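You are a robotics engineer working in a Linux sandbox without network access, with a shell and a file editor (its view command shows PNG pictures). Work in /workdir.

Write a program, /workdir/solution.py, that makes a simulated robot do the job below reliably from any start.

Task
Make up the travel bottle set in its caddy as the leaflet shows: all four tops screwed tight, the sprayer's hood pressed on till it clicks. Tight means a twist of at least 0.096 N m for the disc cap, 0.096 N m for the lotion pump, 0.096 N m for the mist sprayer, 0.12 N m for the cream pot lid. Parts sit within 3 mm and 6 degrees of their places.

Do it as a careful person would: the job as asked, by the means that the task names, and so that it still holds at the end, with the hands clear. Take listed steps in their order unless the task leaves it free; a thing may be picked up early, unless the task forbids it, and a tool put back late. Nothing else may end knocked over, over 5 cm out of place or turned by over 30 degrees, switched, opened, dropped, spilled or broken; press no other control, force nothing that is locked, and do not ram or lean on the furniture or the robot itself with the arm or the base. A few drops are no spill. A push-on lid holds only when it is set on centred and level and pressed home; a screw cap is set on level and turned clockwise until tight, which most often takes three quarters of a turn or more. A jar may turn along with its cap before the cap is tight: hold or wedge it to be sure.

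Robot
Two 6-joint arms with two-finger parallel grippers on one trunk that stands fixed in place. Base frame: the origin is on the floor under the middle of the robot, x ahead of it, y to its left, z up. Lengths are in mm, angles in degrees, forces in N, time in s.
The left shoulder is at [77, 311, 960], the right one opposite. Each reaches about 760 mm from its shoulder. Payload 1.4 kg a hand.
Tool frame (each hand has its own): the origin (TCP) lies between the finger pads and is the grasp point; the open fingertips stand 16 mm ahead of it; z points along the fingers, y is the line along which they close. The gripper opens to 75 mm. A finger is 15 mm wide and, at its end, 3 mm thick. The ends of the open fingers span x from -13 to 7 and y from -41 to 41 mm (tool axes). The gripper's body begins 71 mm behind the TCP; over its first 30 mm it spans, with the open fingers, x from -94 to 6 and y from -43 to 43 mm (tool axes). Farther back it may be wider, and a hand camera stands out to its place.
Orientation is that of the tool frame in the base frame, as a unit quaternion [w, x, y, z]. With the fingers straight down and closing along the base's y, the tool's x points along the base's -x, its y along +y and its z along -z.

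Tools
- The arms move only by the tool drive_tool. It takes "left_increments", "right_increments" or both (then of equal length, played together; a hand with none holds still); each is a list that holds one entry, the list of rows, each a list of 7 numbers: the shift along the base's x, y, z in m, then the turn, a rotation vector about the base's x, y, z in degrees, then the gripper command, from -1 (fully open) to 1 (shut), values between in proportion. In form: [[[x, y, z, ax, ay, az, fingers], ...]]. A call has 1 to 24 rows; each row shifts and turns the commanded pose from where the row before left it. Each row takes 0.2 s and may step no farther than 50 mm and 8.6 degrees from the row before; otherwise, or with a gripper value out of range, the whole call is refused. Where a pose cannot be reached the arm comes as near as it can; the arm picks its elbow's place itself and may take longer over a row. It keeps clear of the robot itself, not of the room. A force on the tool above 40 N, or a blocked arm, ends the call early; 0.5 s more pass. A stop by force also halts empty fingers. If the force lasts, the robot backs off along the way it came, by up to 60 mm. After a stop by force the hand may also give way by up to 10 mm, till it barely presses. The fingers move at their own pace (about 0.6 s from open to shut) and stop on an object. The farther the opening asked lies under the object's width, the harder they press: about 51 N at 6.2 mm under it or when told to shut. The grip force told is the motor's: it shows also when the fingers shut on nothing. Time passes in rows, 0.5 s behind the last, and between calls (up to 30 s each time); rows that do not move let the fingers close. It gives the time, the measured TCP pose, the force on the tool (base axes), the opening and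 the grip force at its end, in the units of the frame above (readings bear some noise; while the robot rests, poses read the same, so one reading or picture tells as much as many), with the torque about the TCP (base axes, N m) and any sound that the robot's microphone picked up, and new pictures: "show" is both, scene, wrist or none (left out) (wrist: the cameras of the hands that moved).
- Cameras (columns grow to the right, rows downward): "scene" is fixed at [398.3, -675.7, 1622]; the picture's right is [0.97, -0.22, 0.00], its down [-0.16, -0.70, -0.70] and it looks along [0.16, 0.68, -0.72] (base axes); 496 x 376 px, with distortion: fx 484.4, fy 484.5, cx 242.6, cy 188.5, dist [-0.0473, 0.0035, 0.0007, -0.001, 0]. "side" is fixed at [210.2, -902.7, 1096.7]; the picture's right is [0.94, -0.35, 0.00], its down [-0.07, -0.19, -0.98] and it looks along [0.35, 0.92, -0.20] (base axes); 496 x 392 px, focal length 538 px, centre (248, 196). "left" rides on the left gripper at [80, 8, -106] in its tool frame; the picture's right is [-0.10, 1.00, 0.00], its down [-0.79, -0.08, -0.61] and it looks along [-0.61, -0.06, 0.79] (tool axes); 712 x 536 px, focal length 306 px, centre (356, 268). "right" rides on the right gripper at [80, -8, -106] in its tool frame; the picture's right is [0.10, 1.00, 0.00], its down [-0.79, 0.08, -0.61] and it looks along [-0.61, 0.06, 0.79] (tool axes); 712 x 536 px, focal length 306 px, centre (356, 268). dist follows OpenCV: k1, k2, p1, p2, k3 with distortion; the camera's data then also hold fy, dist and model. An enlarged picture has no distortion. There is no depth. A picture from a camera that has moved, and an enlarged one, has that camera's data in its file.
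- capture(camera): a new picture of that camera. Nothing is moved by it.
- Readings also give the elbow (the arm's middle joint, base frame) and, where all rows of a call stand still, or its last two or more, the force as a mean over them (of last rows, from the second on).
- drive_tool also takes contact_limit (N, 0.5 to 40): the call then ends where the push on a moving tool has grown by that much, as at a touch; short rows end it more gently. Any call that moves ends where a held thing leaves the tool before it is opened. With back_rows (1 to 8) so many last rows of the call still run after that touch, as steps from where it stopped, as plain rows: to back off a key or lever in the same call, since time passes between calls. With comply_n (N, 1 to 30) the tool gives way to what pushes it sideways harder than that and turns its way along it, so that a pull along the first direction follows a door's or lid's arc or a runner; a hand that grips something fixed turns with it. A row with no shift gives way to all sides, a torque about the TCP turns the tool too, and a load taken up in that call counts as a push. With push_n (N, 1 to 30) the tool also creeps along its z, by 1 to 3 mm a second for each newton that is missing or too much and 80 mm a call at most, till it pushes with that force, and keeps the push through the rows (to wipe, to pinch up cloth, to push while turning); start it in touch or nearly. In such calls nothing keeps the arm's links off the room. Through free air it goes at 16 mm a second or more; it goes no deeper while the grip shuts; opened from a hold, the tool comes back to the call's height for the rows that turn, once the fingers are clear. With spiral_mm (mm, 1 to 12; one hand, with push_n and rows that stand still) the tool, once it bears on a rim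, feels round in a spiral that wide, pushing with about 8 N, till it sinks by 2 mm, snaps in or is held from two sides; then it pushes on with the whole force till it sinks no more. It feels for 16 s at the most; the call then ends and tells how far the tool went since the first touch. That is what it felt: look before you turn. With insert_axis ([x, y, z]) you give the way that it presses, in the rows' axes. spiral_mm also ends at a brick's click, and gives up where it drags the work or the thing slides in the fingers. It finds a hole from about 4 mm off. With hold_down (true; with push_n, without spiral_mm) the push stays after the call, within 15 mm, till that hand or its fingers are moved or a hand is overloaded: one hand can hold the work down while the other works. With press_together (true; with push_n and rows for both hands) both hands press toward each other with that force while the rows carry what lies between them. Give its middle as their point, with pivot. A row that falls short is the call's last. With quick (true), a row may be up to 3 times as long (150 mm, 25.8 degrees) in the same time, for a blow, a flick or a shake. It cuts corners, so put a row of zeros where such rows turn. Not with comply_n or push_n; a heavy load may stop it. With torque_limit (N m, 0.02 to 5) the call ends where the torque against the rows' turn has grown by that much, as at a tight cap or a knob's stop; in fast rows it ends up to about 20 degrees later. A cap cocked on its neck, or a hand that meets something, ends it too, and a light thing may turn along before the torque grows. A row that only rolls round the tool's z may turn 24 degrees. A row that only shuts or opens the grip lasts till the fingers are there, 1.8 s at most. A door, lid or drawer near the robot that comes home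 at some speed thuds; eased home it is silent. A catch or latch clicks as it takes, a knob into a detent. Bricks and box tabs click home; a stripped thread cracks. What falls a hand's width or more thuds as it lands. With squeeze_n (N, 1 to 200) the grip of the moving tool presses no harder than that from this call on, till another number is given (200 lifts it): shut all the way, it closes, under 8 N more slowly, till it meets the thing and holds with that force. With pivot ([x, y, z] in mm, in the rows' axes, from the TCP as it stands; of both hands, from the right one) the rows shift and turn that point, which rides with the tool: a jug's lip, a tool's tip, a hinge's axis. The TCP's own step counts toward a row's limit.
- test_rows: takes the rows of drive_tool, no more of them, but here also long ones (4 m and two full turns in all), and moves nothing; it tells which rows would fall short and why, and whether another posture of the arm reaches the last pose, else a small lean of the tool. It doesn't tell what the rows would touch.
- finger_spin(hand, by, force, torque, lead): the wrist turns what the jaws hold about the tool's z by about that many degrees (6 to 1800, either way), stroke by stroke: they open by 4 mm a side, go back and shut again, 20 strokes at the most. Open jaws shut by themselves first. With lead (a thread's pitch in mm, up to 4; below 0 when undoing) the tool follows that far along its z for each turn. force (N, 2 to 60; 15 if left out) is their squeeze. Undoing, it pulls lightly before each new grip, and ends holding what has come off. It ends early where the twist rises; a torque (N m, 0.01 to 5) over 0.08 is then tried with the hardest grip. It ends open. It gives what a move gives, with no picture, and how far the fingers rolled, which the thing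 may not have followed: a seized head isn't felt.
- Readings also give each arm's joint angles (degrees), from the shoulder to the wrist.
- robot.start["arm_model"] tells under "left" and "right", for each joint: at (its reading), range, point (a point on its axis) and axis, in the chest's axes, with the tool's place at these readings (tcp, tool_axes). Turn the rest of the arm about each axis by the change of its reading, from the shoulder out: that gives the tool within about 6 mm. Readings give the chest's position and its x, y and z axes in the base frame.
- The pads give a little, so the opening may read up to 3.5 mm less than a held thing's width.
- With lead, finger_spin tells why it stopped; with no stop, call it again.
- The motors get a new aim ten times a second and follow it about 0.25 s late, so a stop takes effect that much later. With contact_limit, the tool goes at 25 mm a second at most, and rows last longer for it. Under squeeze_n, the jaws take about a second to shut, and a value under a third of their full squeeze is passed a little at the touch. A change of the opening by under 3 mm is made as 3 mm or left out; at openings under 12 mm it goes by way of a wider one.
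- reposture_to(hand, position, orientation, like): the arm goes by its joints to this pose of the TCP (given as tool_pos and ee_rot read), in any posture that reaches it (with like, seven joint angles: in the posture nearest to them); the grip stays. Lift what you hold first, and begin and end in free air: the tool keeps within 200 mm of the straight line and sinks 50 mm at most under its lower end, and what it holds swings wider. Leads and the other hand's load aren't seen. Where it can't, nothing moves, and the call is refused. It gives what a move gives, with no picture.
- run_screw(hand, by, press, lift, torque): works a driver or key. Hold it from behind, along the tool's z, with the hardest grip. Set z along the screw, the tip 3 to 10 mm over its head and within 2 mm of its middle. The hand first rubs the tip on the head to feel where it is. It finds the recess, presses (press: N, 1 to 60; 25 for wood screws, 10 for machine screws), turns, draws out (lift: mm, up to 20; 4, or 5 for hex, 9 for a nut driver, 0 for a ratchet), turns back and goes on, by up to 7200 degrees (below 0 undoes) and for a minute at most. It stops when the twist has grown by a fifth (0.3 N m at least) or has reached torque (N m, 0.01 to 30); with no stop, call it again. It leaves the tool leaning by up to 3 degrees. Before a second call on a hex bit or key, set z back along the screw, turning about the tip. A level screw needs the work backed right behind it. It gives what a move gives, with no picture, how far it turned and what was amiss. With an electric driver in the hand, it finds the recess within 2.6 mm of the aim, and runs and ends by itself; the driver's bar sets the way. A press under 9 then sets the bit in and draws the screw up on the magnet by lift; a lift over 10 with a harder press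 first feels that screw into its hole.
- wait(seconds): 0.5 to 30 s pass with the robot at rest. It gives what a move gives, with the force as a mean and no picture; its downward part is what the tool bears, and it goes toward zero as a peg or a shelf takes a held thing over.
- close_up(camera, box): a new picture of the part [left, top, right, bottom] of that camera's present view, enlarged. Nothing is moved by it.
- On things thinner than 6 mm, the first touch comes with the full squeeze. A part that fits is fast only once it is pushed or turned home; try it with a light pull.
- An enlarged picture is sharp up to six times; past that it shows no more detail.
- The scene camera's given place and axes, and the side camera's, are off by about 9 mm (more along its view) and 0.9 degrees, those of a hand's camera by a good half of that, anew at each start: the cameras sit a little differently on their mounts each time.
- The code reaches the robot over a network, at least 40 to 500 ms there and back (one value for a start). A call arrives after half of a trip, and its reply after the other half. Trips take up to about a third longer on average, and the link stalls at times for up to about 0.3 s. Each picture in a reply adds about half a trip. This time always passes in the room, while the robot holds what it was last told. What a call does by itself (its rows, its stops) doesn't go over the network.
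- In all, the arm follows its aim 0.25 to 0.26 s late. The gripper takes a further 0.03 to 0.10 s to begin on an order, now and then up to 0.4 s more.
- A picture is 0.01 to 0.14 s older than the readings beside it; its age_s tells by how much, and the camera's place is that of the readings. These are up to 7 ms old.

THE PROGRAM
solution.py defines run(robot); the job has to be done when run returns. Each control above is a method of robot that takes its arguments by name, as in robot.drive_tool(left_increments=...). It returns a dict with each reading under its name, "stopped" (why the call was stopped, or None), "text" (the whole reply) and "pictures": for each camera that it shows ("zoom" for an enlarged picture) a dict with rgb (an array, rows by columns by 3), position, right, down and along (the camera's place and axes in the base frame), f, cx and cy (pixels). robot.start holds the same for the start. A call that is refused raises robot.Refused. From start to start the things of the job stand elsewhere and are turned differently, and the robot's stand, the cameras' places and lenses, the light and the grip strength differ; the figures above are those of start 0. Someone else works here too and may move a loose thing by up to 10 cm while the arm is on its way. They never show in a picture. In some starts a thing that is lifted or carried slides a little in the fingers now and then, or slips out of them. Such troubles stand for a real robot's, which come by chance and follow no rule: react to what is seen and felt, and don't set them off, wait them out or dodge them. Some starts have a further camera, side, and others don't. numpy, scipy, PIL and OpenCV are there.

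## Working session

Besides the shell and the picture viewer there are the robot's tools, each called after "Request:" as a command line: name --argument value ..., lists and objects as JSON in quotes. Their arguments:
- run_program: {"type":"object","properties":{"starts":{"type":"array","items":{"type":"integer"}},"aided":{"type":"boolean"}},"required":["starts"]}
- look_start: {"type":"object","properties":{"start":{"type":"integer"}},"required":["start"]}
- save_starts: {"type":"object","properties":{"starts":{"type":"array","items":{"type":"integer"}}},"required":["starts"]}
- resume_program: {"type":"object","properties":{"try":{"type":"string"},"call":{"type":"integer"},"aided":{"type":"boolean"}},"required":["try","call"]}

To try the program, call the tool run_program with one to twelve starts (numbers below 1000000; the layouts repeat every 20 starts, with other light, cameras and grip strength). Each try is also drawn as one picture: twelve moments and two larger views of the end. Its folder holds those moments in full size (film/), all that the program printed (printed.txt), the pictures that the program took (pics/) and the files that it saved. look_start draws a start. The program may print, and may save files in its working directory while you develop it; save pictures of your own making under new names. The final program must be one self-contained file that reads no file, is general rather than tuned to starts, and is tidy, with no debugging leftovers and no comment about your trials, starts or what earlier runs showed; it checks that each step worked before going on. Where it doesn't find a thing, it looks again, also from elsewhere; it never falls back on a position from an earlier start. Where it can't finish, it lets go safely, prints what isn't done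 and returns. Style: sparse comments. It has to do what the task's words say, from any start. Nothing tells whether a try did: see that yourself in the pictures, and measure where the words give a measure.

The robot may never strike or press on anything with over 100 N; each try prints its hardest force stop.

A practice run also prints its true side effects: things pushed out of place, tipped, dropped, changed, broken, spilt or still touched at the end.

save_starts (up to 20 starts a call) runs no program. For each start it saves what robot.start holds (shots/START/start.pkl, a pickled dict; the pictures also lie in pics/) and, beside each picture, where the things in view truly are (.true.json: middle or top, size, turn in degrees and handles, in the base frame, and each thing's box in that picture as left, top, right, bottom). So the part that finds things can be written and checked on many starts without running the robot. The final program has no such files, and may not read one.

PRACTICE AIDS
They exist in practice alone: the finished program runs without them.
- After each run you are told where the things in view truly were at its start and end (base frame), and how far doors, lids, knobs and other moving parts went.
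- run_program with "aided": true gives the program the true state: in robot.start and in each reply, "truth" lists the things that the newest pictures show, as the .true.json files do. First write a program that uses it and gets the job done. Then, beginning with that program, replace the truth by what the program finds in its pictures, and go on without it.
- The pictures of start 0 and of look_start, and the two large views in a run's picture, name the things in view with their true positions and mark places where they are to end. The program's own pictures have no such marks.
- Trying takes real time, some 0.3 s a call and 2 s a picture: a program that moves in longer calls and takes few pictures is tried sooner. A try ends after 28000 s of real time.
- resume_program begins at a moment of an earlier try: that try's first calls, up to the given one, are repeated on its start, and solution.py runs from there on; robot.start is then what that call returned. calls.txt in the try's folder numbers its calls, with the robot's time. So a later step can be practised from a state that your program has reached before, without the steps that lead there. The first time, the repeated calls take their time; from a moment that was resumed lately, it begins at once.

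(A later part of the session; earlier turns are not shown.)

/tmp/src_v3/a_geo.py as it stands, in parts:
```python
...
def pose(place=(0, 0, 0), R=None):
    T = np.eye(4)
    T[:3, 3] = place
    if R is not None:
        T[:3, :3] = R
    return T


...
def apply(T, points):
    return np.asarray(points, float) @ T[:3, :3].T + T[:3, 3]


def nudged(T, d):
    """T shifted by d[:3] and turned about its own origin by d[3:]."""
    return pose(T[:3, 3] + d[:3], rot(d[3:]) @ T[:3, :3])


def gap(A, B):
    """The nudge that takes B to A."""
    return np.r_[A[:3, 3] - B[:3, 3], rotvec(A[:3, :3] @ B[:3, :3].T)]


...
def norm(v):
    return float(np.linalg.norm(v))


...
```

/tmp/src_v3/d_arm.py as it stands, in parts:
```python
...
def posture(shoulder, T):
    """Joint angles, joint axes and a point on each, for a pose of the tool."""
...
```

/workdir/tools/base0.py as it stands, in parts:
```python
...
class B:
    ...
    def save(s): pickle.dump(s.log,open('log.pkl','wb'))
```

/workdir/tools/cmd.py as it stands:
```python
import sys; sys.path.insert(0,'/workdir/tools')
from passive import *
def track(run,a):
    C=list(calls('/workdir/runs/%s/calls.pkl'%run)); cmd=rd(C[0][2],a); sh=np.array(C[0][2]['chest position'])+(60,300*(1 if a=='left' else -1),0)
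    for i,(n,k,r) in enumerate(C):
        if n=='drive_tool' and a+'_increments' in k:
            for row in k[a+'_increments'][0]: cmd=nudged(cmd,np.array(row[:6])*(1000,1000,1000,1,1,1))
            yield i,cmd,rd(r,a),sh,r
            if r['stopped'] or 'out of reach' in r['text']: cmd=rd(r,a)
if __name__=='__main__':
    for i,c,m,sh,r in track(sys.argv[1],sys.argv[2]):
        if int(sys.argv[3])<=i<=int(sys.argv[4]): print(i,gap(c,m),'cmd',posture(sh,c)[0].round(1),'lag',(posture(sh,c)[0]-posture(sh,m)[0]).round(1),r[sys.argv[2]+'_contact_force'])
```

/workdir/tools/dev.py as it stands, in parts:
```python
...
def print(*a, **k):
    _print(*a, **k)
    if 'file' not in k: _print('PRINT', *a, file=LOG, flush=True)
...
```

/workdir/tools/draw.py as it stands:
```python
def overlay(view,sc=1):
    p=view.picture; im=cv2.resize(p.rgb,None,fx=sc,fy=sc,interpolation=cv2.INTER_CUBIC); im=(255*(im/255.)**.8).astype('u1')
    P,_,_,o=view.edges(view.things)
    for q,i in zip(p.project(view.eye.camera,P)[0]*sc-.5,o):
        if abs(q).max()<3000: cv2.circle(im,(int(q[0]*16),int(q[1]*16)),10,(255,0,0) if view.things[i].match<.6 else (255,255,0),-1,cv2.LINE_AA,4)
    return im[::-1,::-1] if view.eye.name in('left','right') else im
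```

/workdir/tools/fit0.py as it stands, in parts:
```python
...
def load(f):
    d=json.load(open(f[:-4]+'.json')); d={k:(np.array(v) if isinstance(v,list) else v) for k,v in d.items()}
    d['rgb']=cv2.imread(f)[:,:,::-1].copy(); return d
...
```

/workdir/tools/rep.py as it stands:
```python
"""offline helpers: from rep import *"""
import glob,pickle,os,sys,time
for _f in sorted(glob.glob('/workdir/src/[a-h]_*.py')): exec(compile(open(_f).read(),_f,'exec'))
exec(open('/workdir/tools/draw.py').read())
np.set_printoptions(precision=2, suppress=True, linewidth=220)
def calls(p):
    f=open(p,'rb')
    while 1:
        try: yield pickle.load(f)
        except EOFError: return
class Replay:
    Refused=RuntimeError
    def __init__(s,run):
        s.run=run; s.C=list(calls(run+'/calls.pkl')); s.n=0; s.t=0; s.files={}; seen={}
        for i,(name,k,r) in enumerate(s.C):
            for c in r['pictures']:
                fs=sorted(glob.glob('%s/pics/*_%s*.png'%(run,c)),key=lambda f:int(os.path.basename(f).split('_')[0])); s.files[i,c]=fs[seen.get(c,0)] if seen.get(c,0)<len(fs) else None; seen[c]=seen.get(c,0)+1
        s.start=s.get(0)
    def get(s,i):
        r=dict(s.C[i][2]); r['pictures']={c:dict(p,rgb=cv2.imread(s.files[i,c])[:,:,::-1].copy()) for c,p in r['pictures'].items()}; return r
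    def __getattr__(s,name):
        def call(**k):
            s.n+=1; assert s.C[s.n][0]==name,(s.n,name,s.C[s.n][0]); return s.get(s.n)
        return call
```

```bash
cd /workdir && sed -n '/SWING left 50 -68/,/TIGHT pump/p' runs/021_start6/log.txt | grep -vE "sink|green est|orange est" | sed 's/  */ /g' | cut -c1-270 | sed -n '18,200p'
```

```text
 disc est-true [ 2.2 -0.4 -0.1] lean 0.1/0 yaw 52/-30.0 [834.0, 858.0]
 height 79.7 yaw 52 caddy [675.94 127.47 760.38] -0.6
 closed disc 24.6 [ 0.17 0.22 -0.35 0.11 -0.04 0.03]
 stroke disc 117.5 [-0.04 -0.01 -0.01 0. 0.01 -0.01 0. -0.03 0.03 -0.02] base 0.03 24.6
#298 t=504 look left innov [ 1.2 -0.38 2.63 -0.08 -0.45 -0.16] all 0.90 board:0.83/24 caddy:0.92/190[-0.3 0. -0. -0. -0. -0.2] disc:0.82/111[-0.3 0.4 -0. -0. -0. -0.5] 2.6s
 caddy est-true [ 1.7 -0.1 -0.1] lean 0.0/0 yaw -0/-90.0 [748.0, 782.0]
 disc est-true [ 1.9 0.1 -0.1] lean 0.0/0 yaw -66/-145.0 [833.0, 857.0]
 height 78.7 yaw -65 caddy [675.62 127.51 760.38] -0.8
 closed disc 24.6 [ 0.78 1.2 -2.55 0.57 0.14 0.49]
 stroke disc 120.0 [ 0.03 0. 0.01 0.03 0.02 -0.02 0.02 -0.01 -0.02 0. ] base 0.03 24.6
#316 t=535 look left innov [ 0.53 -0.21 1.37 -0.02 -0.16 -0.07] all 0.90 board:0.81/27 caddy:0.91/228[ 4.8 0. -0. 0. -0. -2. ] disc:0.86/110[ 8.4 0.3 -0. -0. 0. -1.6] 3.3s
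 caddy est-true [ 1.4 -0. -0.1] lean 0.0/0 yaw -2/-92.0 [748.0, 782.0]
 disc est-true [ 1.3 0.4 -0.2] lean 0.1/0 yaw 173/96.0 [832.0, 856.0]
 height 77.6 yaw 175 caddy [680.4 127.54 760.37] -2.8
 closed disc 24.6 [-0.26 0.85 -0.41 -0.1 -0.16 -0.21]
 stroke disc 115.0 [ 0.02 -0.03 -0.01 -0.03 -0.01 0. 0.01 0. 0. 0.01] base 0.03 24.6
#339 t=573 look left innov [-2.74 1.24 -7.75 0.65 1.4 0.13] all 0.85 board:0.91/23 caddy:0.90/205[ 2.9 -0.1 0. 0. 0. 0.2] disc:0.82/110[ 2.8 0. -0.1 -0. 0. 0.2] 2.6s
 caddy est-true [ 4.4 -0.1 -0.1] lean 0.0/0 yaw -2/-92.0 [748.0, 782.0]
 disc est-true [ 5.1 -0.5 -0.2] lean 0.1/0 yaw 58/-18.0 [831.0, 856.0]
 height 76.5 yaw 60 caddy [683.32 127.41 760.37] -2.6
 closed disc 24.9 [ 1.78 -0.1 5.35 -0.02 -0.72 0.2 ]
 closed disc 24.9 [ 2.4 -0.75 1.44 -0.17 -0.5 0.27]
 stroke disc 32.5 [-0.03 -0.04 0.09 0.09 0.14 0.2 0.18 0.26] base 0.03 24.9
#368 t=614 look left innov [ -7.25 2.88 -13.44 0.95 2.58 -0.09] all 0.89 board:1.00/19 caddy:0.89/171[ 3.1 0.6 -0. -0. -0. -1.2] disc:0.77/109[ 4.7 0. 0.1 -0. -0. -2.7] 3.7s
 caddy est-true [ 5.5 -0.5 -0.1] lean 0.0/0 yaw -3/-93.0 [748.0, 782.0]
 disc est-true [ 6.8 -0.4 -0.4] lean 0.1/0 yaw 23/-49.0 [831.0, 855.0]
 height 76.4 yaw 27 caddy [686.41 128.03 760.36] -3.8
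 closed disc 25.2 [ 1.15 -1.14 -10.2 0.07 0.58 -0.37]
 closed disc 24.5 [ 0.47 -0.1 9.44 -0.1 -0.58 0.22]
 closed disc 24.6 [ 0.02 -0.12 2.8 0.12 0.06 0.03]
 stroke disc 7.5 [0.15 0.21 0.22] base 0.03 24.6
#391 t=652 look left innov [-0.32 -0.1 -0.52 -0.03 0.06 -0.01] all 0.88 board:1.00/24 caddy:0.91/185[-10.4 1.4 -0. -0. -0. -4.2] green:0.97/113[-3.3 0.6 0. 0. -0. -4.6] disc:0.81/111[-3.4 0.6 0.4 0. -0. -4.6] 1.7s
 caddy est-true [-0. -0.2 -0.1] lean 0.0/0 yaw -7/-97.0 [748.0, 782.0]
 disc est-true [0.4 0.1 0. ] lean 0.1/0 yaw 11/-53.0 [831.0, 855.0]
TIGHT disc True 745.0 height 76.8 caddy [675.97 129.39 760.35] -7.970604438796283
STATE disc call 391
PLAN pump left (np.int64(-8), 70) orange [ 0. 0. 82.8]
#394 t=661 look left innov [ 0.15 -0.51 0.57 -0.11 -0.01 0.02] all 0.88 board:1.00/22 block:0.97/201[-0.1 -0. 0. 0. 0. 1.1] pump:0.79/206[-1.4 0.6 0. 0. 0. 1.8] 0.9s
 pump est-true [ 3.3 0.1 -1.6] lean 0.0/0 yaw -0/-90.0 [754.0, 851.0]
#396 t=664 look left innov [ 0.25 0.66 0.13 0.05 -0.02 -0.01] all 0.88 board:1.00/21 pump:0.94/132[-0.8 -0.3 0. 0. -0. -0.4] 0.9s
 pump est-true [ 2.4 -0.2 -1.6] lean 0.0/0 yaw -1/-90.0 [754.0, 851.0]
 closed pump 25.1 [ 0.01 -0.14 1.6 0. 0.09 -0.03]
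#403 t=676 look left innov [-0.38 0.29 -1.17 0.03 0.08 -0.01] all 0.86 pump:0.80/222[-0.3 0.3 -0.3 0. -0.4 -0. ] 1.0s
 pump est-true [ 2.7 -0.4 -1.9] lean 0.3/0 yaw -1/-90.0 [824.0, 921.0]
#405 t=682 look left innov [-0.07 0.04 -0.72 -0.04 0.03 -0. ] all 0.83 orange:0.79/76[ 0.2 -0.2 -0. 0. 0. -0. ] pump:0.82/222[-0. -0.1 -0.7 -0.3 0.1 -0. ] 1.1s
 caddy est-true [ 0.1 -0.2 -0.1] lean 0.0/0 yaw -7/-97.0 [748.0, 782.0]
 pump est-true [ 2.4 0.1 -1.4] lean 0.9/1 yaw 52/-37.0 [860.0, 958.0]
#408 t=686 look left innov [ 0.04 0.11 -0.19 -0.03 0.04 -0. ] all 0.76 orange:0.78/100[ 0. -0. -0. -0. -0. 0.4] blue:0.50/4 pump:0.83/222[ 0. 0.1 -0.2 -0. -0. -0. ] 1.0s
 caddy est-true [ 0.1 -0.2 -0.1] lean 0.0/0 yaw -7/-97.0 [748.0, 782.0]
 pump est-true [ 2. 0.4 -0.7] lean 0.1/0 yaw 52/-37.0 [849.0, 946.0]
 landed pump 59.1 0
#418 t=700 look left innov [-0.03 -0.01 -0.78 -0.05 0.02 0. ] all 0.82 orange:0.79/86[-0. 0.2 0. 0. 0. -0.4] pump:0.83/222[-0. -0.1 -0.8 -0.1 0.1 0. ] 1.0s
 caddy est-true [ 0.1 -0.2 -0.1] lean 0.0/0 yaw -7/-97.0 [748.0, 782.0]
 pump est-true [ 0.8 2.2 -0.9] lean 0.3/1 yaw 49/-40.0 [854.0, 952.0]
#421 t=703 look left innov [ 0.05 0.03 0.01 -0.03 0.02 -0. ] all 0.82 orange:0.78/99[-0. -0.1 -0. -0. -0. 0.4] pump:0.83/221[ 0.1 0. 0. -0. -0. -0. ] 0.9s
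 caddy est-true [ 0.1 -0.2 -0.1] lean 0.0/0 yaw -7/-97.0 [748.0, 782.0]
 pump est-true [ 1.2 2.7 -1.6] lean 0.1/0 yaw 49/-40.0 [850.0, 948.0]
#430 t=716 look left innov [-0.01 -0.01 1.17 -0.02 0.03 -0. ] all 0.92 board:1.00/2 caddy:0.87/95[-0.4 0.6 -0. -0. -0. 0.3] orange:0.98/203[-0.3 0.6 -0. 0. 0. -0.1] pump:0.91/190[-0.1 0.1 1.1 0.1 0.1 0. ] 1.0s
 caddy est-true [-0.3 0.3 -0.1] lean 0.0/0 yaw -7/-97.0 [748.0, 782.0]
 pump est-true [ 0. 2.3 -0.9] lean 0.3/0 yaw 49/-40.0 [801.0, 898.0]
 landed pump 2.5 0
STATE pump_on call 441
 stroke pump 122.5 [-0.08 -0.01 0.01 0.01 -0.04 -0.03 0.01 -0.01 -0.02 0.01] base 0.05 24.9
#457 t=755 look left innov [-14.52 -2.99 -19.23 -1.84 3.92 -1.08] all 0.84 board:0.96/71 caddy:0.84/284[ 6.8 2.1 0. 0. 0. -0.9] orange:0.95/101[ 7.8 2.5 0.1 -0. 0.1 -1.2] pump:0.76/153[ 8.1 2.5 -0.6 -0. 0. -1.6] 4.0s
 caddy est-true [ 6.5 2.5 -0.1] lean 0.1/0 yaw -8/-97.0 [748.0, 782.0]
 pump est-true [ 8.1 -0.5 -1.9] lean 0.1/0 yaw -75/-161.0 [776.0, 873.0]
SWING left 62 -76 44
#463 t=769 look left innov [ 1.3 -0.66 2.92 -0.24 -0.47 -0.02] all 0.91 board:0.95/20 caddy:0.87/266[-5.2 -3.2 -0. 0. -0. 0.4] orange:0.94/123[-6.2 -3.7 -0. 0.1 -0.1 1.2] pump:0.90/180[-6.5 -3.8 0.6 0.1 -0.1 1.5] 3.0s
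 caddy est-true [ 1.3 -0.8 -0.1] lean 0.1/0 yaw -8/-97.0 [748.0, 782.0]
 pump est-true [ 1.6 -4.4 -1.2] lean 0.1/0 yaw -74/-161.0 [776.0, 873.0]
#465 t=772 look left innov [-0.05 -0.15 0.02 0.02 0. 0. ] all 0.86 board:1.00/19 pump:0.74/190[ 0.4 0.4 0.1 -0. 0.1 0. ] 0.8s
 pump est-true [ 2. -4. -1.2] lean 0.1/0 yaw -74/-161.0 [776.0, 873.0]
 height 81.8 yaw -66 caddy [677.31 129.03 760.36] -8.1
 closed pump 25.2 [-0.01 -0.06 -5.67 0.13 0.23 -0.14]
 closed pump 25.1 [ 0.02 -0.04 -0.84 0.02 0.08 -0.12]
 stroke pump 120.0 [-0.04 -0.03 0.02 -0.03 0. 0. -0.01 0.01 0. -0.02] base 0.04 25.1
#490 t=814 look left innov [ 1.13 -0.54 2.44 -0.19 -0.26 -0.01] all 0.87 board:1.00/20 caddy:0.90/290[-0.3 -0.2 -0. 0. 0. -0.1] pump:0.79/189[-1. 0. -0. 0. -0. 2.3] 2.3s
 caddy est-true [ 1.1 -0.7 -0.1] lean 0.1/0 yaw -8/-97.0 [748.0, 782.0]
 pump est-true [-3. 0. -1.2] lean 0.1/0 yaw 169/80.0 [775.0, 872.0]
 height 80.8 yaw 177 caddy [677.02 128.87 760.36] -8.2
 closed pump 24.9 [ 0.17 0.24 -2.02 0.27 0.11 0.17]
 stroke pump 122.5 [-0.03 0.01 -0.02 0. 0. 0.04 -0.01 0. 0.03 0.02] base 0.04 24.9
#505 t=843 look left innov [-0.17 0.07 1.09 -0.04 -0. 0. ] all 0.87 board:1.00/23 caddy:0.86/316[ 0.7 -0.1 -0. 0. -0. -0.2] pump:0.82/188[ 0.8 0.4 0.3 -0. -0. -0.2] 0.9s
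 caddy est-true [ 0.8 -0.8 -0.1] lean 0.1/0 yaw -8/-98.0 [748.0, 782.0]
 pump est-true [ 0.8 2.4 -0.9] lean 0.1/0 yaw 46/1.0 [774.0, 872.0]
 height 80.1 yaw 53 caddy [677.76 128.74 760.36] -8.4
 closed pump 25.1 [-0.06 0.37 2.71 0.17 -0.02 -0.11]
 stroke pump 120.0 [-0.04 -0.04 0. -0.01 0.04 -0.02 -0.02 -0.03 -0.01 -0.03] base 0.04 25.1
#525 t=876 look left innov [ 1.53 -0.42 2.35 -0.05 -0.36 -0.11] all 0.85 board:1.00/19 caddy:0.85/275[-1.1 0.2 -0. 0. -0. 0.2] pump:0.76/185[-1.5 -0.3 0.1 0. -0. -0.7] 2.2s
 caddy est-true [ 0.7 -0.7 -0.1] lean 0.1/0 yaw -8/-97.0 [748.0, 782.0]
 pump est-true [ 3.3 -2.9 -0.9] lean 0.1/0 yaw -75/-127.0 [773.0, 871.0]
 height 79.1 yaw -68 caddy [676.67 128.91 760.36] -8.2
 closed pump 27.2 [ 2.16 -4.12 0.48 -1.74 -0.76 -0.32]
 closed pump 27.2 [ 3.18 -2.21 1.52 -1.17 -1.31 0.4 ]
 closed pump 26.7 [ 3.53 -0.76 0.75 -0.45 -1.41 0.38]
 stroke pump 15.0 [0.04 0.01 0.02] base 0.04 26.7
#551 t=916 look left innov [ 0.17 0.4 0.58 0.05 -0.06 -0. ] all 0.80 board:1.00/21 caddy:0.86/329[-11.3 2.1 -0. 0. 0. 3.7] orange:0.47/130 pump:0.77/188[-12.7 1.8 -0.1 0.1 0.1 2.7] 2.0s
 caddy est-true [ 0.4 -0.7 -0.2] lean 0.1/0 yaw -4/-94.0 [748.0, 782.0]
 pump est-true [ 1.7 -3.2 -1.1] lean 0.1/1 yaw -87/-136.0 [773.0, 871.0]
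 height 78.9 yaw -83 caddy [665.38 131.05 760.34] -4.4
 closed pump 25.1 [-0.74 0.79 -4.28 0.32 0.51 0.3 ]
 closed pump 24.9 [-0.01 -0.21 2.6 -0.16 0.5 -0.28]
 stroke pump 125.0 [ 0.01 0.02 0.02 -0.04 -0.01 -0.03 0.01 -0.01 -0.05 0.01] base 0.04 24.9
#574 t=958 look left innov [ 0.17 -0.3 0.28 0. -0.01 0.01] all 0.88 board:1.00/21 caddy:0.89/406[-0.1 1.6 -0. -0. -0. -0.2] pot:0.30/10 pump:0.85/189[-0.5 1.5 -0.1 -0. -0.1 0.7] 0.9s
 caddy est-true [-0.7 -0. -0.2] lean 0.1/0 yaw -4/-94.0 [748.0, 782.0]
 pump est-true [-3.9 0.3 -1.2] lean 0.1/0 yaw 149/92.0 [772.0, 869.0]
 height 77.8 yaw 152 caddy [665.3 132.68 760.34] -4.6
 closed pump 24.9 [ 0.18 0.48 0.85 -0. -0.11 -0.19]
 stroke pump 112.5 [-0.04 -0.02 -0.02 0.01 0.01 0.02 0.03 -0.03 0.06 0.05] base 0.04 24.9
#592 t=990 look left innov [ 0.2 0.09 -0.02 -0.03 0.02 0.01] all 0.88 board:0.96/26 caddy:0.85/375[ 0.1 0.1 0. 0. -0. 0. ] pump:0.86/192[ 0.5 0.6 -0.1 0. 0. -0.1] 0.8s
 caddy est-true [-0.6 0. -0.2] lean 0.1/0 yaw -4/-94.0 [748.0, 782.0]
 pump est-true [ 0.6 2.9 -1.2] lean 0.0/0 yaw 36/-17.0 [771.0, 868.0]
 height 76.8 yaw 39 caddy [665.39 132.75 760.34] -4.6
 closed pump 24.9 [-0.15 -0.53 2.68 -0.44 -0.21 -0.04]
 stroke pump 25.0 [0.04 0.06 0.13 0.22 0.21] base 0.04 24.9
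#608 t=1013 look left innov [ 0.42 -0.1 0.47 0.09 -0.01 0.01] all 0.87 board:1.00/22 caddy:0.86/375[-3.3 1.1 -0. -0. -0. -2. ] pump:0.86/189[-2.8 0.7 0.1 -0. -0. -3.5] 1.0s
 caddy est-true [ 0. 0.1 -0.2] lean 0.1/0 yaw -6/-96.0 [748.0, 782.0]
 pump est-true [ 1.7 2.6 -1.4] lean 0.0/0 yaw 8/-42.0 [771.0, 868.0]
 height 76.6 yaw 13 caddy [662.04 133.86 760.34] -6.6
 closed pump 24.6 [ 0.91 -0.48 1.18 -0.1 -0.3 -0.12]
 stroke pump 5.0 [0.23 0.28] base 0.04 24.6
#617 t=1027 look left innov [ 0.07 -0.03 -0.88 -0. 0.07 -0. ] all 0.90 board:1.00/22 caddy:0.91/376[-2.9 0.1 0. 0. -0. -2.2] orange:0.88/115[-1.5 0.3 0. 0. 0. -5.2] pump:0.85/182[-1.5 0.3 0.3 0. 0. -6.2] 1.0s
 caddy est-true [ 0.1 0.2 -0.1] lean 0.1/0 yaw -8/-98.0 [748.0, 782.0]
 pump est-true [ 2.2 2.8 -1.1] lean 0.0/0 yaw -3/-44.0 [771.0, 868.0]
TIGHT pump True 767.5 height 76.9 caddy [659.14 134. 760.34] -8.770986590475523
```

```bash
cd /workdir && python - <<'E'
import sys; sys.path.insert(0,'tools')
from rep import *
from cmd import *
E
cat > tools/jo.py <<'E'
import sys; sys.path.insert(0,'/workdir/tools')
from rep import *
run,a,i0,i1=sys.argv[1],sys.argv[2],int(sys.argv[3]),int(sys.argv[4])
C=list(calls('/workdir/runs/%s/calls.pkl'%run))
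def rd(r,a):
    w,x,y,z=r[a+'_ee_rot']; return pose(r[a+'_tool_pos'],Rotation.from_quat([x,y,z,w]).as_matrix())
cmd=rd(C[0][2],a); sh=np.array(C[0][2]['chest position'])+(60,300*(1 if a=='left' else -1),0)
for i,(n,k,r) in enumerate(C):
    rows=k.get(a+'_increments',[[]])[0]
    for row in rows: cmd=nudged(cmd,np.array(row[:6])*(1000,1000,1000,1,1,1))
    if i0<=i<=i1:
        if a+'_joint angles' in r: print(i,n[:5],len(rows),'t=%.1f'%r['time'],np.delete(r[a+'_joint angles'],2),'cmd',posture(sh,cmd)[0].round(1),gap(cmd,rd(r,a)).round(1),r[a+'_contact_force'],r[a+'_opening'])
        else: print(i,n,[(np.array(p['position']),p.get('age_s')) for p in r['pictures'].values()])
    if r.get('stopped') or 'out of reach' in r['text']: cmd=rd(r,a)
E
python tools/jo.py 021_start6 left 331 372 | sed 's/  */ /g'; python tools/jo.py 021_start6 left 450 460| sed 's/  */ /g'
```

```text
331 drive 5 t=560.3 [ 2.1 51.9 67.7 15.6 57.9 -30.7] cmd [ -2. 54.2 66.1 17.3 -32.1 31. ] [ -2.4 2.2 -16.5 0.3 2.2 -0.1] [-2.8, -0.5, 0.8] 24.6
332 drive 5 t=562.1 [ 0.3 60.9 49. 35.3 48.1 -48.2] cmd [ -0.2 63.2 47.1 37.4 -41.6 48.3] [ -4.1 2.4 -15.9 0.2 2.6 0.1] [-3.3, -0.5, 0.1] 24.6
333 drive 3 t=563.4 [ -0.2 65.6 39.1 43.9 45.3 -55. ] cmd [ 0.3 68.8 35.8 47.7 -44.1 54.9] [ -7.2 2.1 -19.3 0.4 3.7 0.4] [-6.5, -0.5, 0.4] 24.6
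334 drive 3 t=564.8 [ -0.3 66.8 36.8 45.5 45.1 -55.1] cmd [ 0.4 68. 35.3 45.8 -44.7 55.1] [ 2.6 1.5 -3.2 0.1 -0.1 0.1] [2.0, -0.2, 0.5] 24.6
335 drive 3 t=566.4 [ -0.3 66.7 37.6 45. 45.2 -55.1] cmd [ 0.4 68. 35.3 45.8 -44.7 55.1] [ 3.2 1.7 -0.5 0.1 -0.3 0.2] [0.4, 0.9, -0.8] 45.6
336 drive 19 t=571.0 [ 18.6 65.5 38.5 44.3 135.2 57.9] cmd [-18.6 69.5 33.1 47.9 45.6 -57.8] [ -0.9 1.6 -13.6 1.1 2. 0.3] [-6.1, 3.3, -0.3] 45.8
337 capture [(array([572. , 98.5, 869.4]), 0.044)]
338 wait 0 t=572.7 [ 18.6 67.2 36.6 46.2 135.3 57.9] cmd [-18.6 69.5 33.1 47.9 45.6 -57.8] [ 1.5 0.5 -5.4 0.5 0.5 0.1] [-5.4, 2.0, -0.7] 45.6
339 capture [(array([569.1, 98.5, 863.7]), 0.041)]
340 drive 3 t=574.7 [ 18.4 69.4 32.4 48.6 135.4 57.8] cmd [-18.2 71.2 29.8 49.5 45.6 -57.4] [ 2.2 1.1 -3.7 0.4 0.1 0. ] [0.4, -0.7, -0.7] 45.6
341 drive 3 t=576.0 [ 18.3 69.1 31.3 48.8 135.3 57.5] cmd [-18.1 70. 30.3 48.8 45.5 -57.3] [ 1.6 1.7 -3.8 0.2 0. 0.3] [-2.7, 0.5, -0.5] 45.6
342 drive 3 t=577.4 [ 18.4 69.9 33.1 47.3 135.5 57.8] cmd [-18.2 71.1 31. 48.5 45.6 -57.7] [ 0.4 1.9 -0.9 0.2 0.2 0.2] [-0.9, 0.7, -0.9] 45.8
343 drive 3 t=578.8 [ 18.4 68.5 33.6 48. 135.3 57.4] cmd [-18.3 69.4 31.6 48.5 45.1 -57.4] [ 3.1 -0.5 2. -0.3 -0.6 -0.1] [3.7, -2.2, 0.6] 45.6
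344 drive 3 t=580.1 [ 18.5 68.6 34.5 47.3 135.3 57.4] cmd [-18.3 70.2 31.8 48.2 45.1 -57.6] [ 3.1 0.1 -3. -0.3 -0.2 0.2] [-1.4, 0.8, -0.7] 45.6
345 drive 3 t=581.5 [ 18.3 69.7 32.8 48.2 135.3 57.9] cmd [-18.3 70.6 31.1 48.7 45.3 -57.8] [ 1.5 -0.6 -0.7 -0.1 -0.2 0. ] [6.7, -2.6, 0.4] 45.6
346 drive 6 t=584.0 [ 18.4 69.5 32.1 48.4 135.6 57.9] cmd [-18.3 70.6 31.1 48.7 45.3 -57.8] [ 0. 0.4 -6.3 -0.1 0.6 -0.1] [2.5, -1.9, 1.8] 24.9
347 drive 3 t=585.4 [ 18.5 69. 33.1 47.8 135.7 57.9] cmd [-18.4 70.9 30.1 49.2 45.6 -58. ] [ 2. -0. -3.1 -0.1 0.1 0.2] [-0.5, -0.9, 0.2] 24.9
348 drive 3 t=587.0 [ 18.5 69.1 33.3 47.8 135.7 57.9] cmd [-18.4 70.9 30.1 49.2 45.6 -58. ] [ 2.7 -0. -0.8 -0.2 -0.2 0.2] [0.3, 0.2, -0.4] 45.9
349 drive 3 t=588.3 [ 18.5 69.4 33.1 48.3 135.5 58.1] cmd [-18.3 71. 30.8 48.9 45.1 -57.7] [ 2.1 -0.1 -4. -0.2 0.2 -0.2] [-4.1, 1.6, -0.3] 45.9
350 drive 3 t=589.7 [ 18.4 70.3 32. 48. 135.2 57.8] cmd [-18.2 71.1 30.7 48.5 45. -57.5] [ 0.3 0.8 -1.6 0. 0.3 -0. ] [4.0, -2.0, 0.9] 46.1
351 drive 3 t=591.0 [ 18.4 68.9 33.5 47.8 135.4 57.8] cmd [-18.2 69.8 31.2 49. 45.4 -57.8] [ 2.1 1.5 3.3 -0. -0.4 0.3] [3.9, -1.1, 0.4] 45.9
352 drive 3 t=592.4 [ 18.4 69.3 33.2 48.3 135.4 58.1] cmd [-18.2 71.1 30.8 49.1 45.5 -57.9] [ 1.7 1.7 -5.2 0.3 0.3 0.2] [-2.3, 0.8, -0.1] 45.9
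353 drive 3 t=593.8 [ 18.4 69.7 32.5 48.5 135.4 58.1] cmd [-18.2 71.3 30.5 49.1 45.4 -57.5] [ 1.1 1.5 -5.8 0.4 0.6 -0.1] [-2.4, 0.5, -0.3] 45.9
354 drive 6 t=596.3 [ 18.4 70.5 31. 48.8 135.4 58.1] cmd [-18.2 71.3 30.5 49.1 45.4 -57.5] [-1.1 2.6 -6.3 0.5 0.9 -0.2] [1.7, -2.0, 2.1] 24.9
355 drive 3 t=597.7 [ 18.2 68.3 35.6 45.3 134.4 55. ] cmd [-18. 68.1 37.4 44.1 43.2 -54.3] [-2.1 0.3 -9. -0.5 1.1 -0.7] [3.9, -2.6, 4.5] 24.9
356 drive 3 t=599.1 [ 18.1 64.3 43.8 39.1 133.2 51.2] cmd [-17.7 65.1 43.5 38.7 41.9 -51. ] [ 0.7 -0.7 -8.3 -0.9 0.6 -0.5] [4.4, -2.9, 4.0] 24.9
357 drive 5 t=600.9 [ 16.4 53.9 65.3 17.3 124.2 34.2] cmd [-16.1 55. 64.7 17.2 32.5 -33.6] [ 0.8 -1.5 -8.4 -0.7 0.8 -1.1] [0.4, -1.0, 2.2] 24.9
358 drive 3 t=602.2 [ 16.1 52.8 67.7 14.6 122.4 31.6] cmd [-15.7 53.9 67. 14.7 30.7 -31. ] [ 0.7 -1.5 -8.4 -0.6 1. -1.2] [0.1, -1.1, 1.9] 24.9
359 drive 3 t=603.6 [ 15.7 51.8 70. 12. 120.6 29.1] cmd [-15.4 53. 69.1 12.4 28.8 -28.6] [ 0.6 -1.4 -8.3 -0.7 1.1 -1.4] [0.3, -1.0, 1.7] 24.9
360 drive 3 t=605.0 [ 15.3 51.4 70.7 11.2 118.8 27.3] cmd [-15. 52.1 70.9 10.3 26.9 -26.2] [-0.1 -1.3 -8.4 -0.4 0.8 -1.7] [-0.7, 0.1, 2.2] 24.9
361 drive 3 t=606.4 [ 14.9 50.2 73.4 8.1 116.6 24.5] cmd [-14.6 51.4 72.6 8.4 24.9 -23.8] [ 0.1 -1.4 -9. -0.5 1.1 -1.3] [0.2, -0.3, -0.1] 24.9
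362 drive 3 t=607.7 [ 14.5 49.7 74.3 6.8 114.9 22.7] cmd [-14.1 50.7 74.1 6.7 22.8 -21.6] [-0.7 -1.6 -9.2 -0.4 1.2 -1.9] [-0.1, -0.5, 1.6] 24.9
363 drive 3 t=609.1 [ 14.5 50. 73.3 7.9 115.2 23. ] cmd [-14.3 50.5 72. 7.6 24.7 -22.3] [ 5.4 -0.6 3.6 -0.1 -0.9 -0.6] [-1.7, 0.0, -1.0] 24.9
364 drive 3 t=610.6 [ 14.5 50.1 72.9 8.1 115.2 22.7] cmd [-14.3 50.5 72. 7.6 24.7 -22.3] [ 4.4 -0.1 2.1 -0.3 -0.7 -0.3] [-1.0, 0.3, 0.0] 45.9
365 drive 7 t=612.8 [ 18.7 66.5 34.4 45.3 135.7 57.4] cmd [-18.6 70.6 31.2 48.6 45.5 -57.5] [ -7.5 2.1 -28.6 1.1 4. -0. ] [-5.7, 2.8, 1.5] 45.9
366 capture [(array([575.8, 97.3, 874.8]), 0.035)]
367 wait 0 t=614.5 [ 18.7 67.8 34.2 47.1 135.7 57.4] cmd [-18.6 70.6 31.2 48.6 45.5 -57.5] [ -0.6 -0. -13.9 0.2 1.4 0. ] [-2.4, 0.5, 0.7] 45.9
368 capture [(array([572.4, 98.1, 869.7]), 0.053)]
369 drive 3 t=617.1 [ 18.4 70.2 29.6 49.1 135.4 57.6] cmd [-18.1 74.1 24.2 52. 45. -57.4] [ -0.1 2. -12.8 0.3 1.5 -0.1] [-6.3, 2.7, 0.0] 45.9
370 drive 3 t=618.5 [ 18.4 70.3 29.1 49.5 135.4 57.6] cmd [-18. 74.1 24.3 52. 45. -57.1] [ -0.4 2.7 -14.6 0.4 1.8 -0.2] [-5.5, 2.8, 0.1] 45.9
371 drive 3 t=619.9 [ 18.4 70.4 29.1 49.5 135.4 57.6] cmd [-18. 74.1 24.3 52. 45. -57.1] [ -0.4 2.7 -14.6 0.4 1.8 -0.2] [-5.6, 1.7, -0.4] 45.9
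372 drive 3 t=621.3 [ 18.4 70.4 29. 49.5 135.4 57.6] cmd [-18. 74.1 24.3 52. 45. -57.1] [ -0.5 2.7 -14.6 0.4 1.8 -0.2] [-5.6, 1.7, -0.4] 45.9
450 drive 5 t=746.6 [ 1.7 55.9 71.6 0.1 31.9 -37.5] cmd [ -1.5 57.8 70.4 2. -57.7 37.6] [ -1.9 2.4 -16.3 0.3 2.4 0.3] [-0.8, -0.5, 1.1] 24.9
451 drive 5 t=748.4 [ 0.6 69.2 37.6 35.9 23.1 -61.5] cmd [ -0.5 74.1 34.4 42.1 -65.8 61. ] [-14.2 3.9 -42.4 0.9 8.3 0.8] [-1.5, 0.3, 3.2] 24.9
452 drive 3 t=749.8 [ 0.5 70.4 38.2 37.7 23. -61. ] cmd [ -0.4 70.2 36.7 35.9 -66.9 61.2] [10.2 1.6 12.9 0.2 -3.7 0.1] [-1.7, -1.1, -1.0] 24.8
453 drive 3 t=751.3 [ 0.5 70.1 37.8 36.2 23. -61.3] cmd [ -0.4 70.2 36.7 35.9 -66.9 61.2] [ 4.1 1.5 5.1 0.1 -1.3 0.1] [1.9, 0.1, -0.5] 49.8
454 drive 8 t=753.7 [ -4.9 71.8 28.6 56.6 20.7 -74.3] cmd [ 4.9 74.7 23.8 57.6 -69.1 73.7] [ 5.1 1.7 -4.5 0. -0.4 0.2] [-6.3, -2.1, -0.6] 49.8
455 capture [(array([640.1, 334.5, 854.9]), 0.031)]
456 wait 0 t=755.4 [ -4.8 71.8 32.9 56.3 19.3 -74.5] cmd [ 4.9 74.7 23.8 57.6 -69.1 73.7] [17.3 5.1 15. 1.7 -4. 0.8] [-30.3, -7.8, -0.1] 49.8
457 capture [(array([626.1, 331.1, 832.9]), 0.042)]
458 drive 3 t=759.4 [ -4.9 71.9 32.9 56.3 19.2 -74.6] cmd [ 4.9 74.7 23.8 57.6 -69.1 73.7] [17.3 5.1 15. 1.8 -4. 1. ] [-29.2, -8.2, -0.4] 49.8
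459 drive 24 t=765.3 [ 29.5 48.5 75.2 6.6 140.7 40.1] cmd [-29.5 49.4 74.2 6.8 50.7 -40.1] [ 1.4 -2. -3. 0. -0. -0.2] [-4.3, 3.6, 0.4] 49.8
460 drive 5 t=767.1 [ 32. 64.9 40.2 46.6 149.9 64.6] cmd [-31.9 67.2 36.5 48.4 60.1 -64.8] [ 2.9 -0.7 -3. 0.2 0. 0.4] [-4.6, 4.4, -0.8] 49.8
```

```bash
cd /workdir && cat > tools/lag3.py <<'E'
import sys; sys.path.insert(0,'/workdir/tools')
from rep import *
def rd(r,a):
    w,x,y,z=r[a+'_ee_rot']; return pose(r[a+'_tool_pos'],Rotation.from_quat([x,y,z,w]).as_matrix())
out=[]
for run in sorted(glob.glob('runs/%s_start*'%sys.argv[1])):
    C=list(calls(run+'/calls.pkl'))
    for a in ('left','right'):
        cmd=rd(C[0][2],a); sh=np.array(C[0][2]['chest position'])+(60,300*(1 if a=='left' else -1),0); t=0
        for i,(n,k,r) in enumerate(C):
            rows=k.get(a+'_increments',[[]])[0]
            q=[posture(sh,cmd)[0]]
            for row in rows:
                cmd=nudged(cmd,np.array(row[:6])*(1000,1000,1000,1,1,1)); q.append(posture(sh,cmd)[0])
            if rows:
                q=np.array(q); dq=np.abs(np.diff(q,axis=0)); mv=dq.max(1)>1e-6
                last=dq[mv][-2:].max(0) if mv.any() else np.zeros(6)
                nxt=C[i+1] if i+1<len(C) else None; d=np.nan
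                if nxt and nxt[0]=='capture' and a in nxt[2]['pictures']:
                    p=nxt[2]['pictures'][a]; d=norm(np.array(p['position'])-apply(rd(r,a),(80,8 if a=='left' else -8,-106)))
                out.append((int(run.split('start')[1]),i,a=='left',len(rows),r['time']-t,q[-1,2],*last,*(q[-1]-posture(sh,rd(r,a))[0]),*gap(cmd,rd(r,a))[:3],r[a+'_finger_force']>5 and r[a+'_opening']>5,d))
            if 'time' in r: t=r['time']
            if r.get('stopped') or (a+' hand out of reach') in r['text']: cmd=rd(r,a)
O=np.array(out,float); np.save('/tmp/lag3.npy',O)
E
python tools/lag3.py 021 && python - <<'E'
import numpy as np
np.set_printoptions(precision=1,suppress=True,linewidth=200)
O=np.load('/tmp/lag3.npy'); J3=O[:,5]; sp=O[:,6:12]; off=O[:,18:21]; held=O[:,21]>0; d=O[:,22]
for h in (0,1):
  print('held',h)
  for lo,hi in ((0,30),(30,34),(34,38),(38,42),(42,50),(50,65),(65,100),(100,170)):
    s=''
    for a,b in ((0,1.5),(1.5,3),(3,5),(5,8),(8,12),(12,50)):
        m=(J3>=lo)&(J3<hi)&(sp[:,2]>=a)&(sp[:,2]<b)&(held==h)
        s+=' | %3d %4.1f %4.1f'%(m.sum(),np.median(np.abs(off[m,2])),np.abs(off[m,2]).max()) if m.any() else ' |              '
    print('%3d-%3d'%(lo,hi),s)
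E
```

```text
held 0
  0- 30  |  12 14.1 15.0 |   1  9.2  9.2 |   3  3.7  4.5 |   4 17.9 30.5 |               |   1 35.0 35.0
 30- 34  |  24  2.3  5.8 |   1  1.6  1.6 |               |               |   1  5.7  5.7 |   3 13.6 28.6
 34- 38  | 124  3.7  8.7 |   3  1.3  6.5 |   3  4.4  6.9 |               |   2  1.3  2.4 |  14  3.3  7.5
 38- 42  | 272  3.6 11.2 |   2  2.1  2.3 |   1  2.2  2.2 |               |   5  2.6  6.0 |  47  3.2  6.6
 42- 50  | 158  4.0 28.0 |  12  4.5  6.1 |   6  5.6  8.4 |   2  4.3  4.5 |   3  0.8  1.8 |  26  3.1 17.9
 50- 65  |  91  3.9 27.5 |  13  5.1  8.1 |  11  3.7 17.2 |  12  4.1  7.3 |   3  1.2  3.9 |   3  0.4  2.0
 65-100  | 162  3.7 13.6 |  62  3.2 10.7 |  10  3.2  5.8 |  11  1.0  4.9 |   8  1.3 31.0 |              
100-170  | 213  1.9  6.2 |  80  2.0  6.2 |  17  1.8  5.2 |   4  1.5  1.9 |               |              
held 1
  0- 30  |   4  4.8  5.7 |   1  8.3  8.3 |   1  4.1  4.1 |               |               |              
 30- 34  |   9  3.1  7.9 |   4  5.1  6.1 |               |   2 23.6 26.4 |   2 17.9 18.2 |   8 15.5 51.2
 34- 38  |  71  3.5 15.1 |  17  4.1 12.9 |   1  4.7  4.7 |   4 13.7 23.6 |  17 18.5 25.6 |  21 15.0 42.4
 38- 42  | 201  3.6 24.0 |  14  4.0  8.5 |   8  2.8  8.7 |   7  9.5 17.0 |  31 15.7 21.6 |  11 14.0 21.7
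 42- 50  | 313  4.1 52.7 |  20  7.2 24.6 |  38  8.3 26.7 |  87  8.4 19.7 |  16 15.7 18.8 |   6 16.9 18.3
 50- 65  | 222  3.8 53.4 |  10  9.5 17.3 |  79  9.1 20.1 |  83 10.0 21.3 |  22 12.3 18.3 |   1 14.5 14.5
 65-100  | 707  5.6 44.3 | 186 13.4 24.5 | 135 14.0 22.9 | 119  9.5 20.6 |   5  2.0 11.8 |              
100-170  |  61  3.5 24.0 |  10 15.5 24.4 |   2 10.4 13.1 |               |               |              
```

```bash
cd /workdir && python - <<'E'
import sys; sys.path.insert(0,'tools')
from rep import *
C=list(calls('runs/021_start6/calls.pkl'))
for i in list(range(446,460))+list(range(362,372)):
    n,k,r=C[i]
    if 'left_tool_pos' in r: print(i,n,len(k.get('left_increments',[[]])[0]),r['time'],r['left_tool_pos'],r['left_contact_force'],r.get('left_mean force'),r['left_ft_torque'],r['left_elbow'])
print(np.array(C[451][1]['left_increments'][0])*(1000,1000,1000,1,1,1,1))
print(np.array(C[365][1]['left_increments'][0])*(1000,1000,1000,1,1,1,1))
E
grep -h "look" runs/021_start*/log.txt | grep innov | sed 's/\[/ /; s/\]/ /' | awk '{n=sqrt($6*$6+$7*$7+$8*$8); if(n>5 && substr($1,2)+0>60) print}' | sed 's/  */ /g' | cut -c1-120
```

```text
446 drive_tool 5 739.4 [641.5, 141.2, 875.1] [0.7, 0.2, 0.7] [2.37, -1.25, 0.51] [-0.04, -0.04, 0.01] [250.0, 239.0, 1154.0]
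447 drive_tool 5 741.2 [641.9, 146.0, 873.7] [-1.9, 0.8, 2.8] [-1.94, 0.42, 2.38] [0.0, 0.04, 0.02] [254.8, 255.9, 1154.0]
448 drive_tool 5 743.0 [644.0, 149.8, 872.6] [-1.1, 1.1, 1.4] [-2.49, -0.04, 2.1] [-0.03, -0.08, 0.06] [264.2, 272.0, 1148.1]
449 drive_tool 5 744.8 [646.7, 153.8, 870.3] [0.9, -0.4, 0.8] [-2.06, 0.19, 1.91] [0.01, 0.02, 0.04] [277.8, 285.2, 1134.0]
450 drive_tool 5 746.6 [650.4, 155.9, 866.0] [-0.8, -0.5, 1.1] [-2.82, 0.0, 1.44] [-0.05, -0.08, 0.03] [298.9, 292.9, 1107.9]
451 drive_tool 5 748.4 [666.6, 155.9, 888.7] [-1.5, 0.3, 3.2] [-3.74, -1.36, 3.01] [-0.06, -0.07, 0.05] [327.0, 297.0, 1053.9]
452 drive_tool 3 749.8 [657.6, 156.4, 870.3] [-1.7, -1.1, -1.0] [-2.51, -0.08, -1.18] [0.01, 0.11, 0.03] [328.9, 297.8, 1049.0]
453 drive_tool 3 751.3 [663.7, 156.5, 878.1] [1.9, 0.1, -0.5] [2.38, 0.29, -0.36] [-0.01, 0.06, -0.03] [328.2, 298.0, 1050.0]
454 drive_tool 8 753.7 [649.0, 208.8, 893.7] [-6.3, -2.1, -0.6] [-4.71, -1.44, -0.59] [0.0, -0.02, 0.03] [329.9, 323.0, 1041.8]
456 wait 0 755.4 [636.8, 205.4, 874.2] [-30.3, -7.8, -0.1] [-27.52, -7.84, -0.54] [0.03, -0.09, 0.01] [329.9, 323.0, 1041.8]
458 drive_tool 3 759.4 [636.8, 205.4, 874.2] [-29.2, -8.2, -0.4] [-29.68, -8.47, -0.12] [0.02, -0.1, 0.05] [329.9, 323.0, 1041.8]
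459 drive_tool 24 765.3 [625.5, 108.0, 892.8] [-4.3, 3.6, 0.4] None [-0.01, -0.03, 0.0] [250.0, 192.8, 1135.0]
362 drive_tool 3 607.7 [661.3, 201.3, 860.7] [-0.1, -0.5, 1.6] [0.89, -1.36, 2.44] [0.03, 0.01, 0.29] [273.9, 245.1, 1131.0]
363 drive_tool 3 609.1 [662.1, 201.5, 862.2] [-1.7, 0.0, -1.0] [-3.28, 0.84, -1.79] [0.02, -0.12, 0.07] [274.9, 244.0, 1130.2]
364 drive_tool 3 610.6 [663.1, 201.0, 863.7] [-1.0, 0.3, 0.0] [-1.63, 0.33, -0.47] [0.0, -0.01, 0.03] [275.0, 244.2, 1128.8]
365 drive_tool 7 612.8 [672.3, 191.5, 884.4] [-5.7, 2.8, 1.5] [-5.38, 2.03, 1.66] [-0.05, -0.01, -0.03] [307.9, 216.0, 1065.0]
367 wait 0 614.5 [665.4, 193.6, 869.7] [-2.4, 0.5, 0.7] [-3.46, 1.55, -0.06] [0.02, -0.06, -0.04] [309.8, 214.9, 1060.1]
369 drive_tool 3 617.1 [669.9, 194.5, 867.8] [-6.3, 2.7, 0.0] [-5.93, 2.23, 0.42] [0.01, -0.08, 0.01] [315.0, 215.0, 1049.1]
370 drive_tool 3 618.5 [670.1, 194.6, 869.6] [-5.5, 2.8, 0.1] [-5.66, 2.09, -0.11] [0.04, -0.03, 0.0] [315.0, 215.0, 1049.1]
371 drive_tool 3 619.9 [670.1, 194.6, 869.6] [-5.6, 1.7, -0.4] [-5.53, 2.02, -0.28] [-0.03, -0.05, -0.01] [315.0, 215.0, 1049.1]
[[ 0.87  0.33 -0.47  0.17 -0.07 -2.48  1.  ]
 [ 1.7   0.59 -1.23  0.37 -0.14 -4.98  1.  ]
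 [ 1.35  0.5  -1.69  0.41 -0.15 -5.03  1.  ]
 [ 0.    0.    0.   -0.   -0.   -0.    1.  ]
 [ 0.    0.    0.    0.    0.    0.    1.  ]]
[[-1.68 -5.53 -4.66 -1.05 -0.2   6.16 -0.23]
 [-0.01 -0.71 -1.04 -0.55  0.13  6.12 -0.23]
 [-0.07 -0.58 -1.21 -0.53  0.13  6.11 -0.23]
 [-0.23 -0.41 -1.41 -0.51  0.13  6.11 -0.23]
 [-0.72 -0.11 -1.68 -0.49  0.14  6.09 -0.23]
 [ 0.    0.    0.   -0.   -0.   -0.   -0.23]
 [ 0.    0.    0.    0.    0.    0.   -0.23]]
#210 t=390 look left innov -11.59 3.53 -9.13 0.57 1.4 -0.1 all 0.91 board:0.88/24 disc:0.86/102[ 0.2 0.2 0.1 -0. 0. -0. 
#339 t=573 look left innov -2.74 1.24 -7.75 0.65 1.4 0.13 all 0.85 board:0.91/23 caddy:0.90/205[ 2.9 -0.1 0. 0. 0. 0.2] 
#368 t=614 look left innov -7.25 2.88 -13.44 0.95 2.58 -0.09 all 0.89 board:1.00/19 caddy:0.89/171[ 3.1 0.6 -0. -0. -0. 
#457 t=755 look left innov -14.52 -2.99 -19.23 -1.84 3.92 -1.08 all 0.84 board:0.96/71 caddy:0.84/284[ 6.8 2.1 0. 0. 0. 
#622 t=1042 look right innov 5.44 -0.6 6.45 0.66 -0.5 1.14 all 0.86 board:0.96/25 block:0.91/171[ 0.6 0.4 -0. -0. 0. -1.
```

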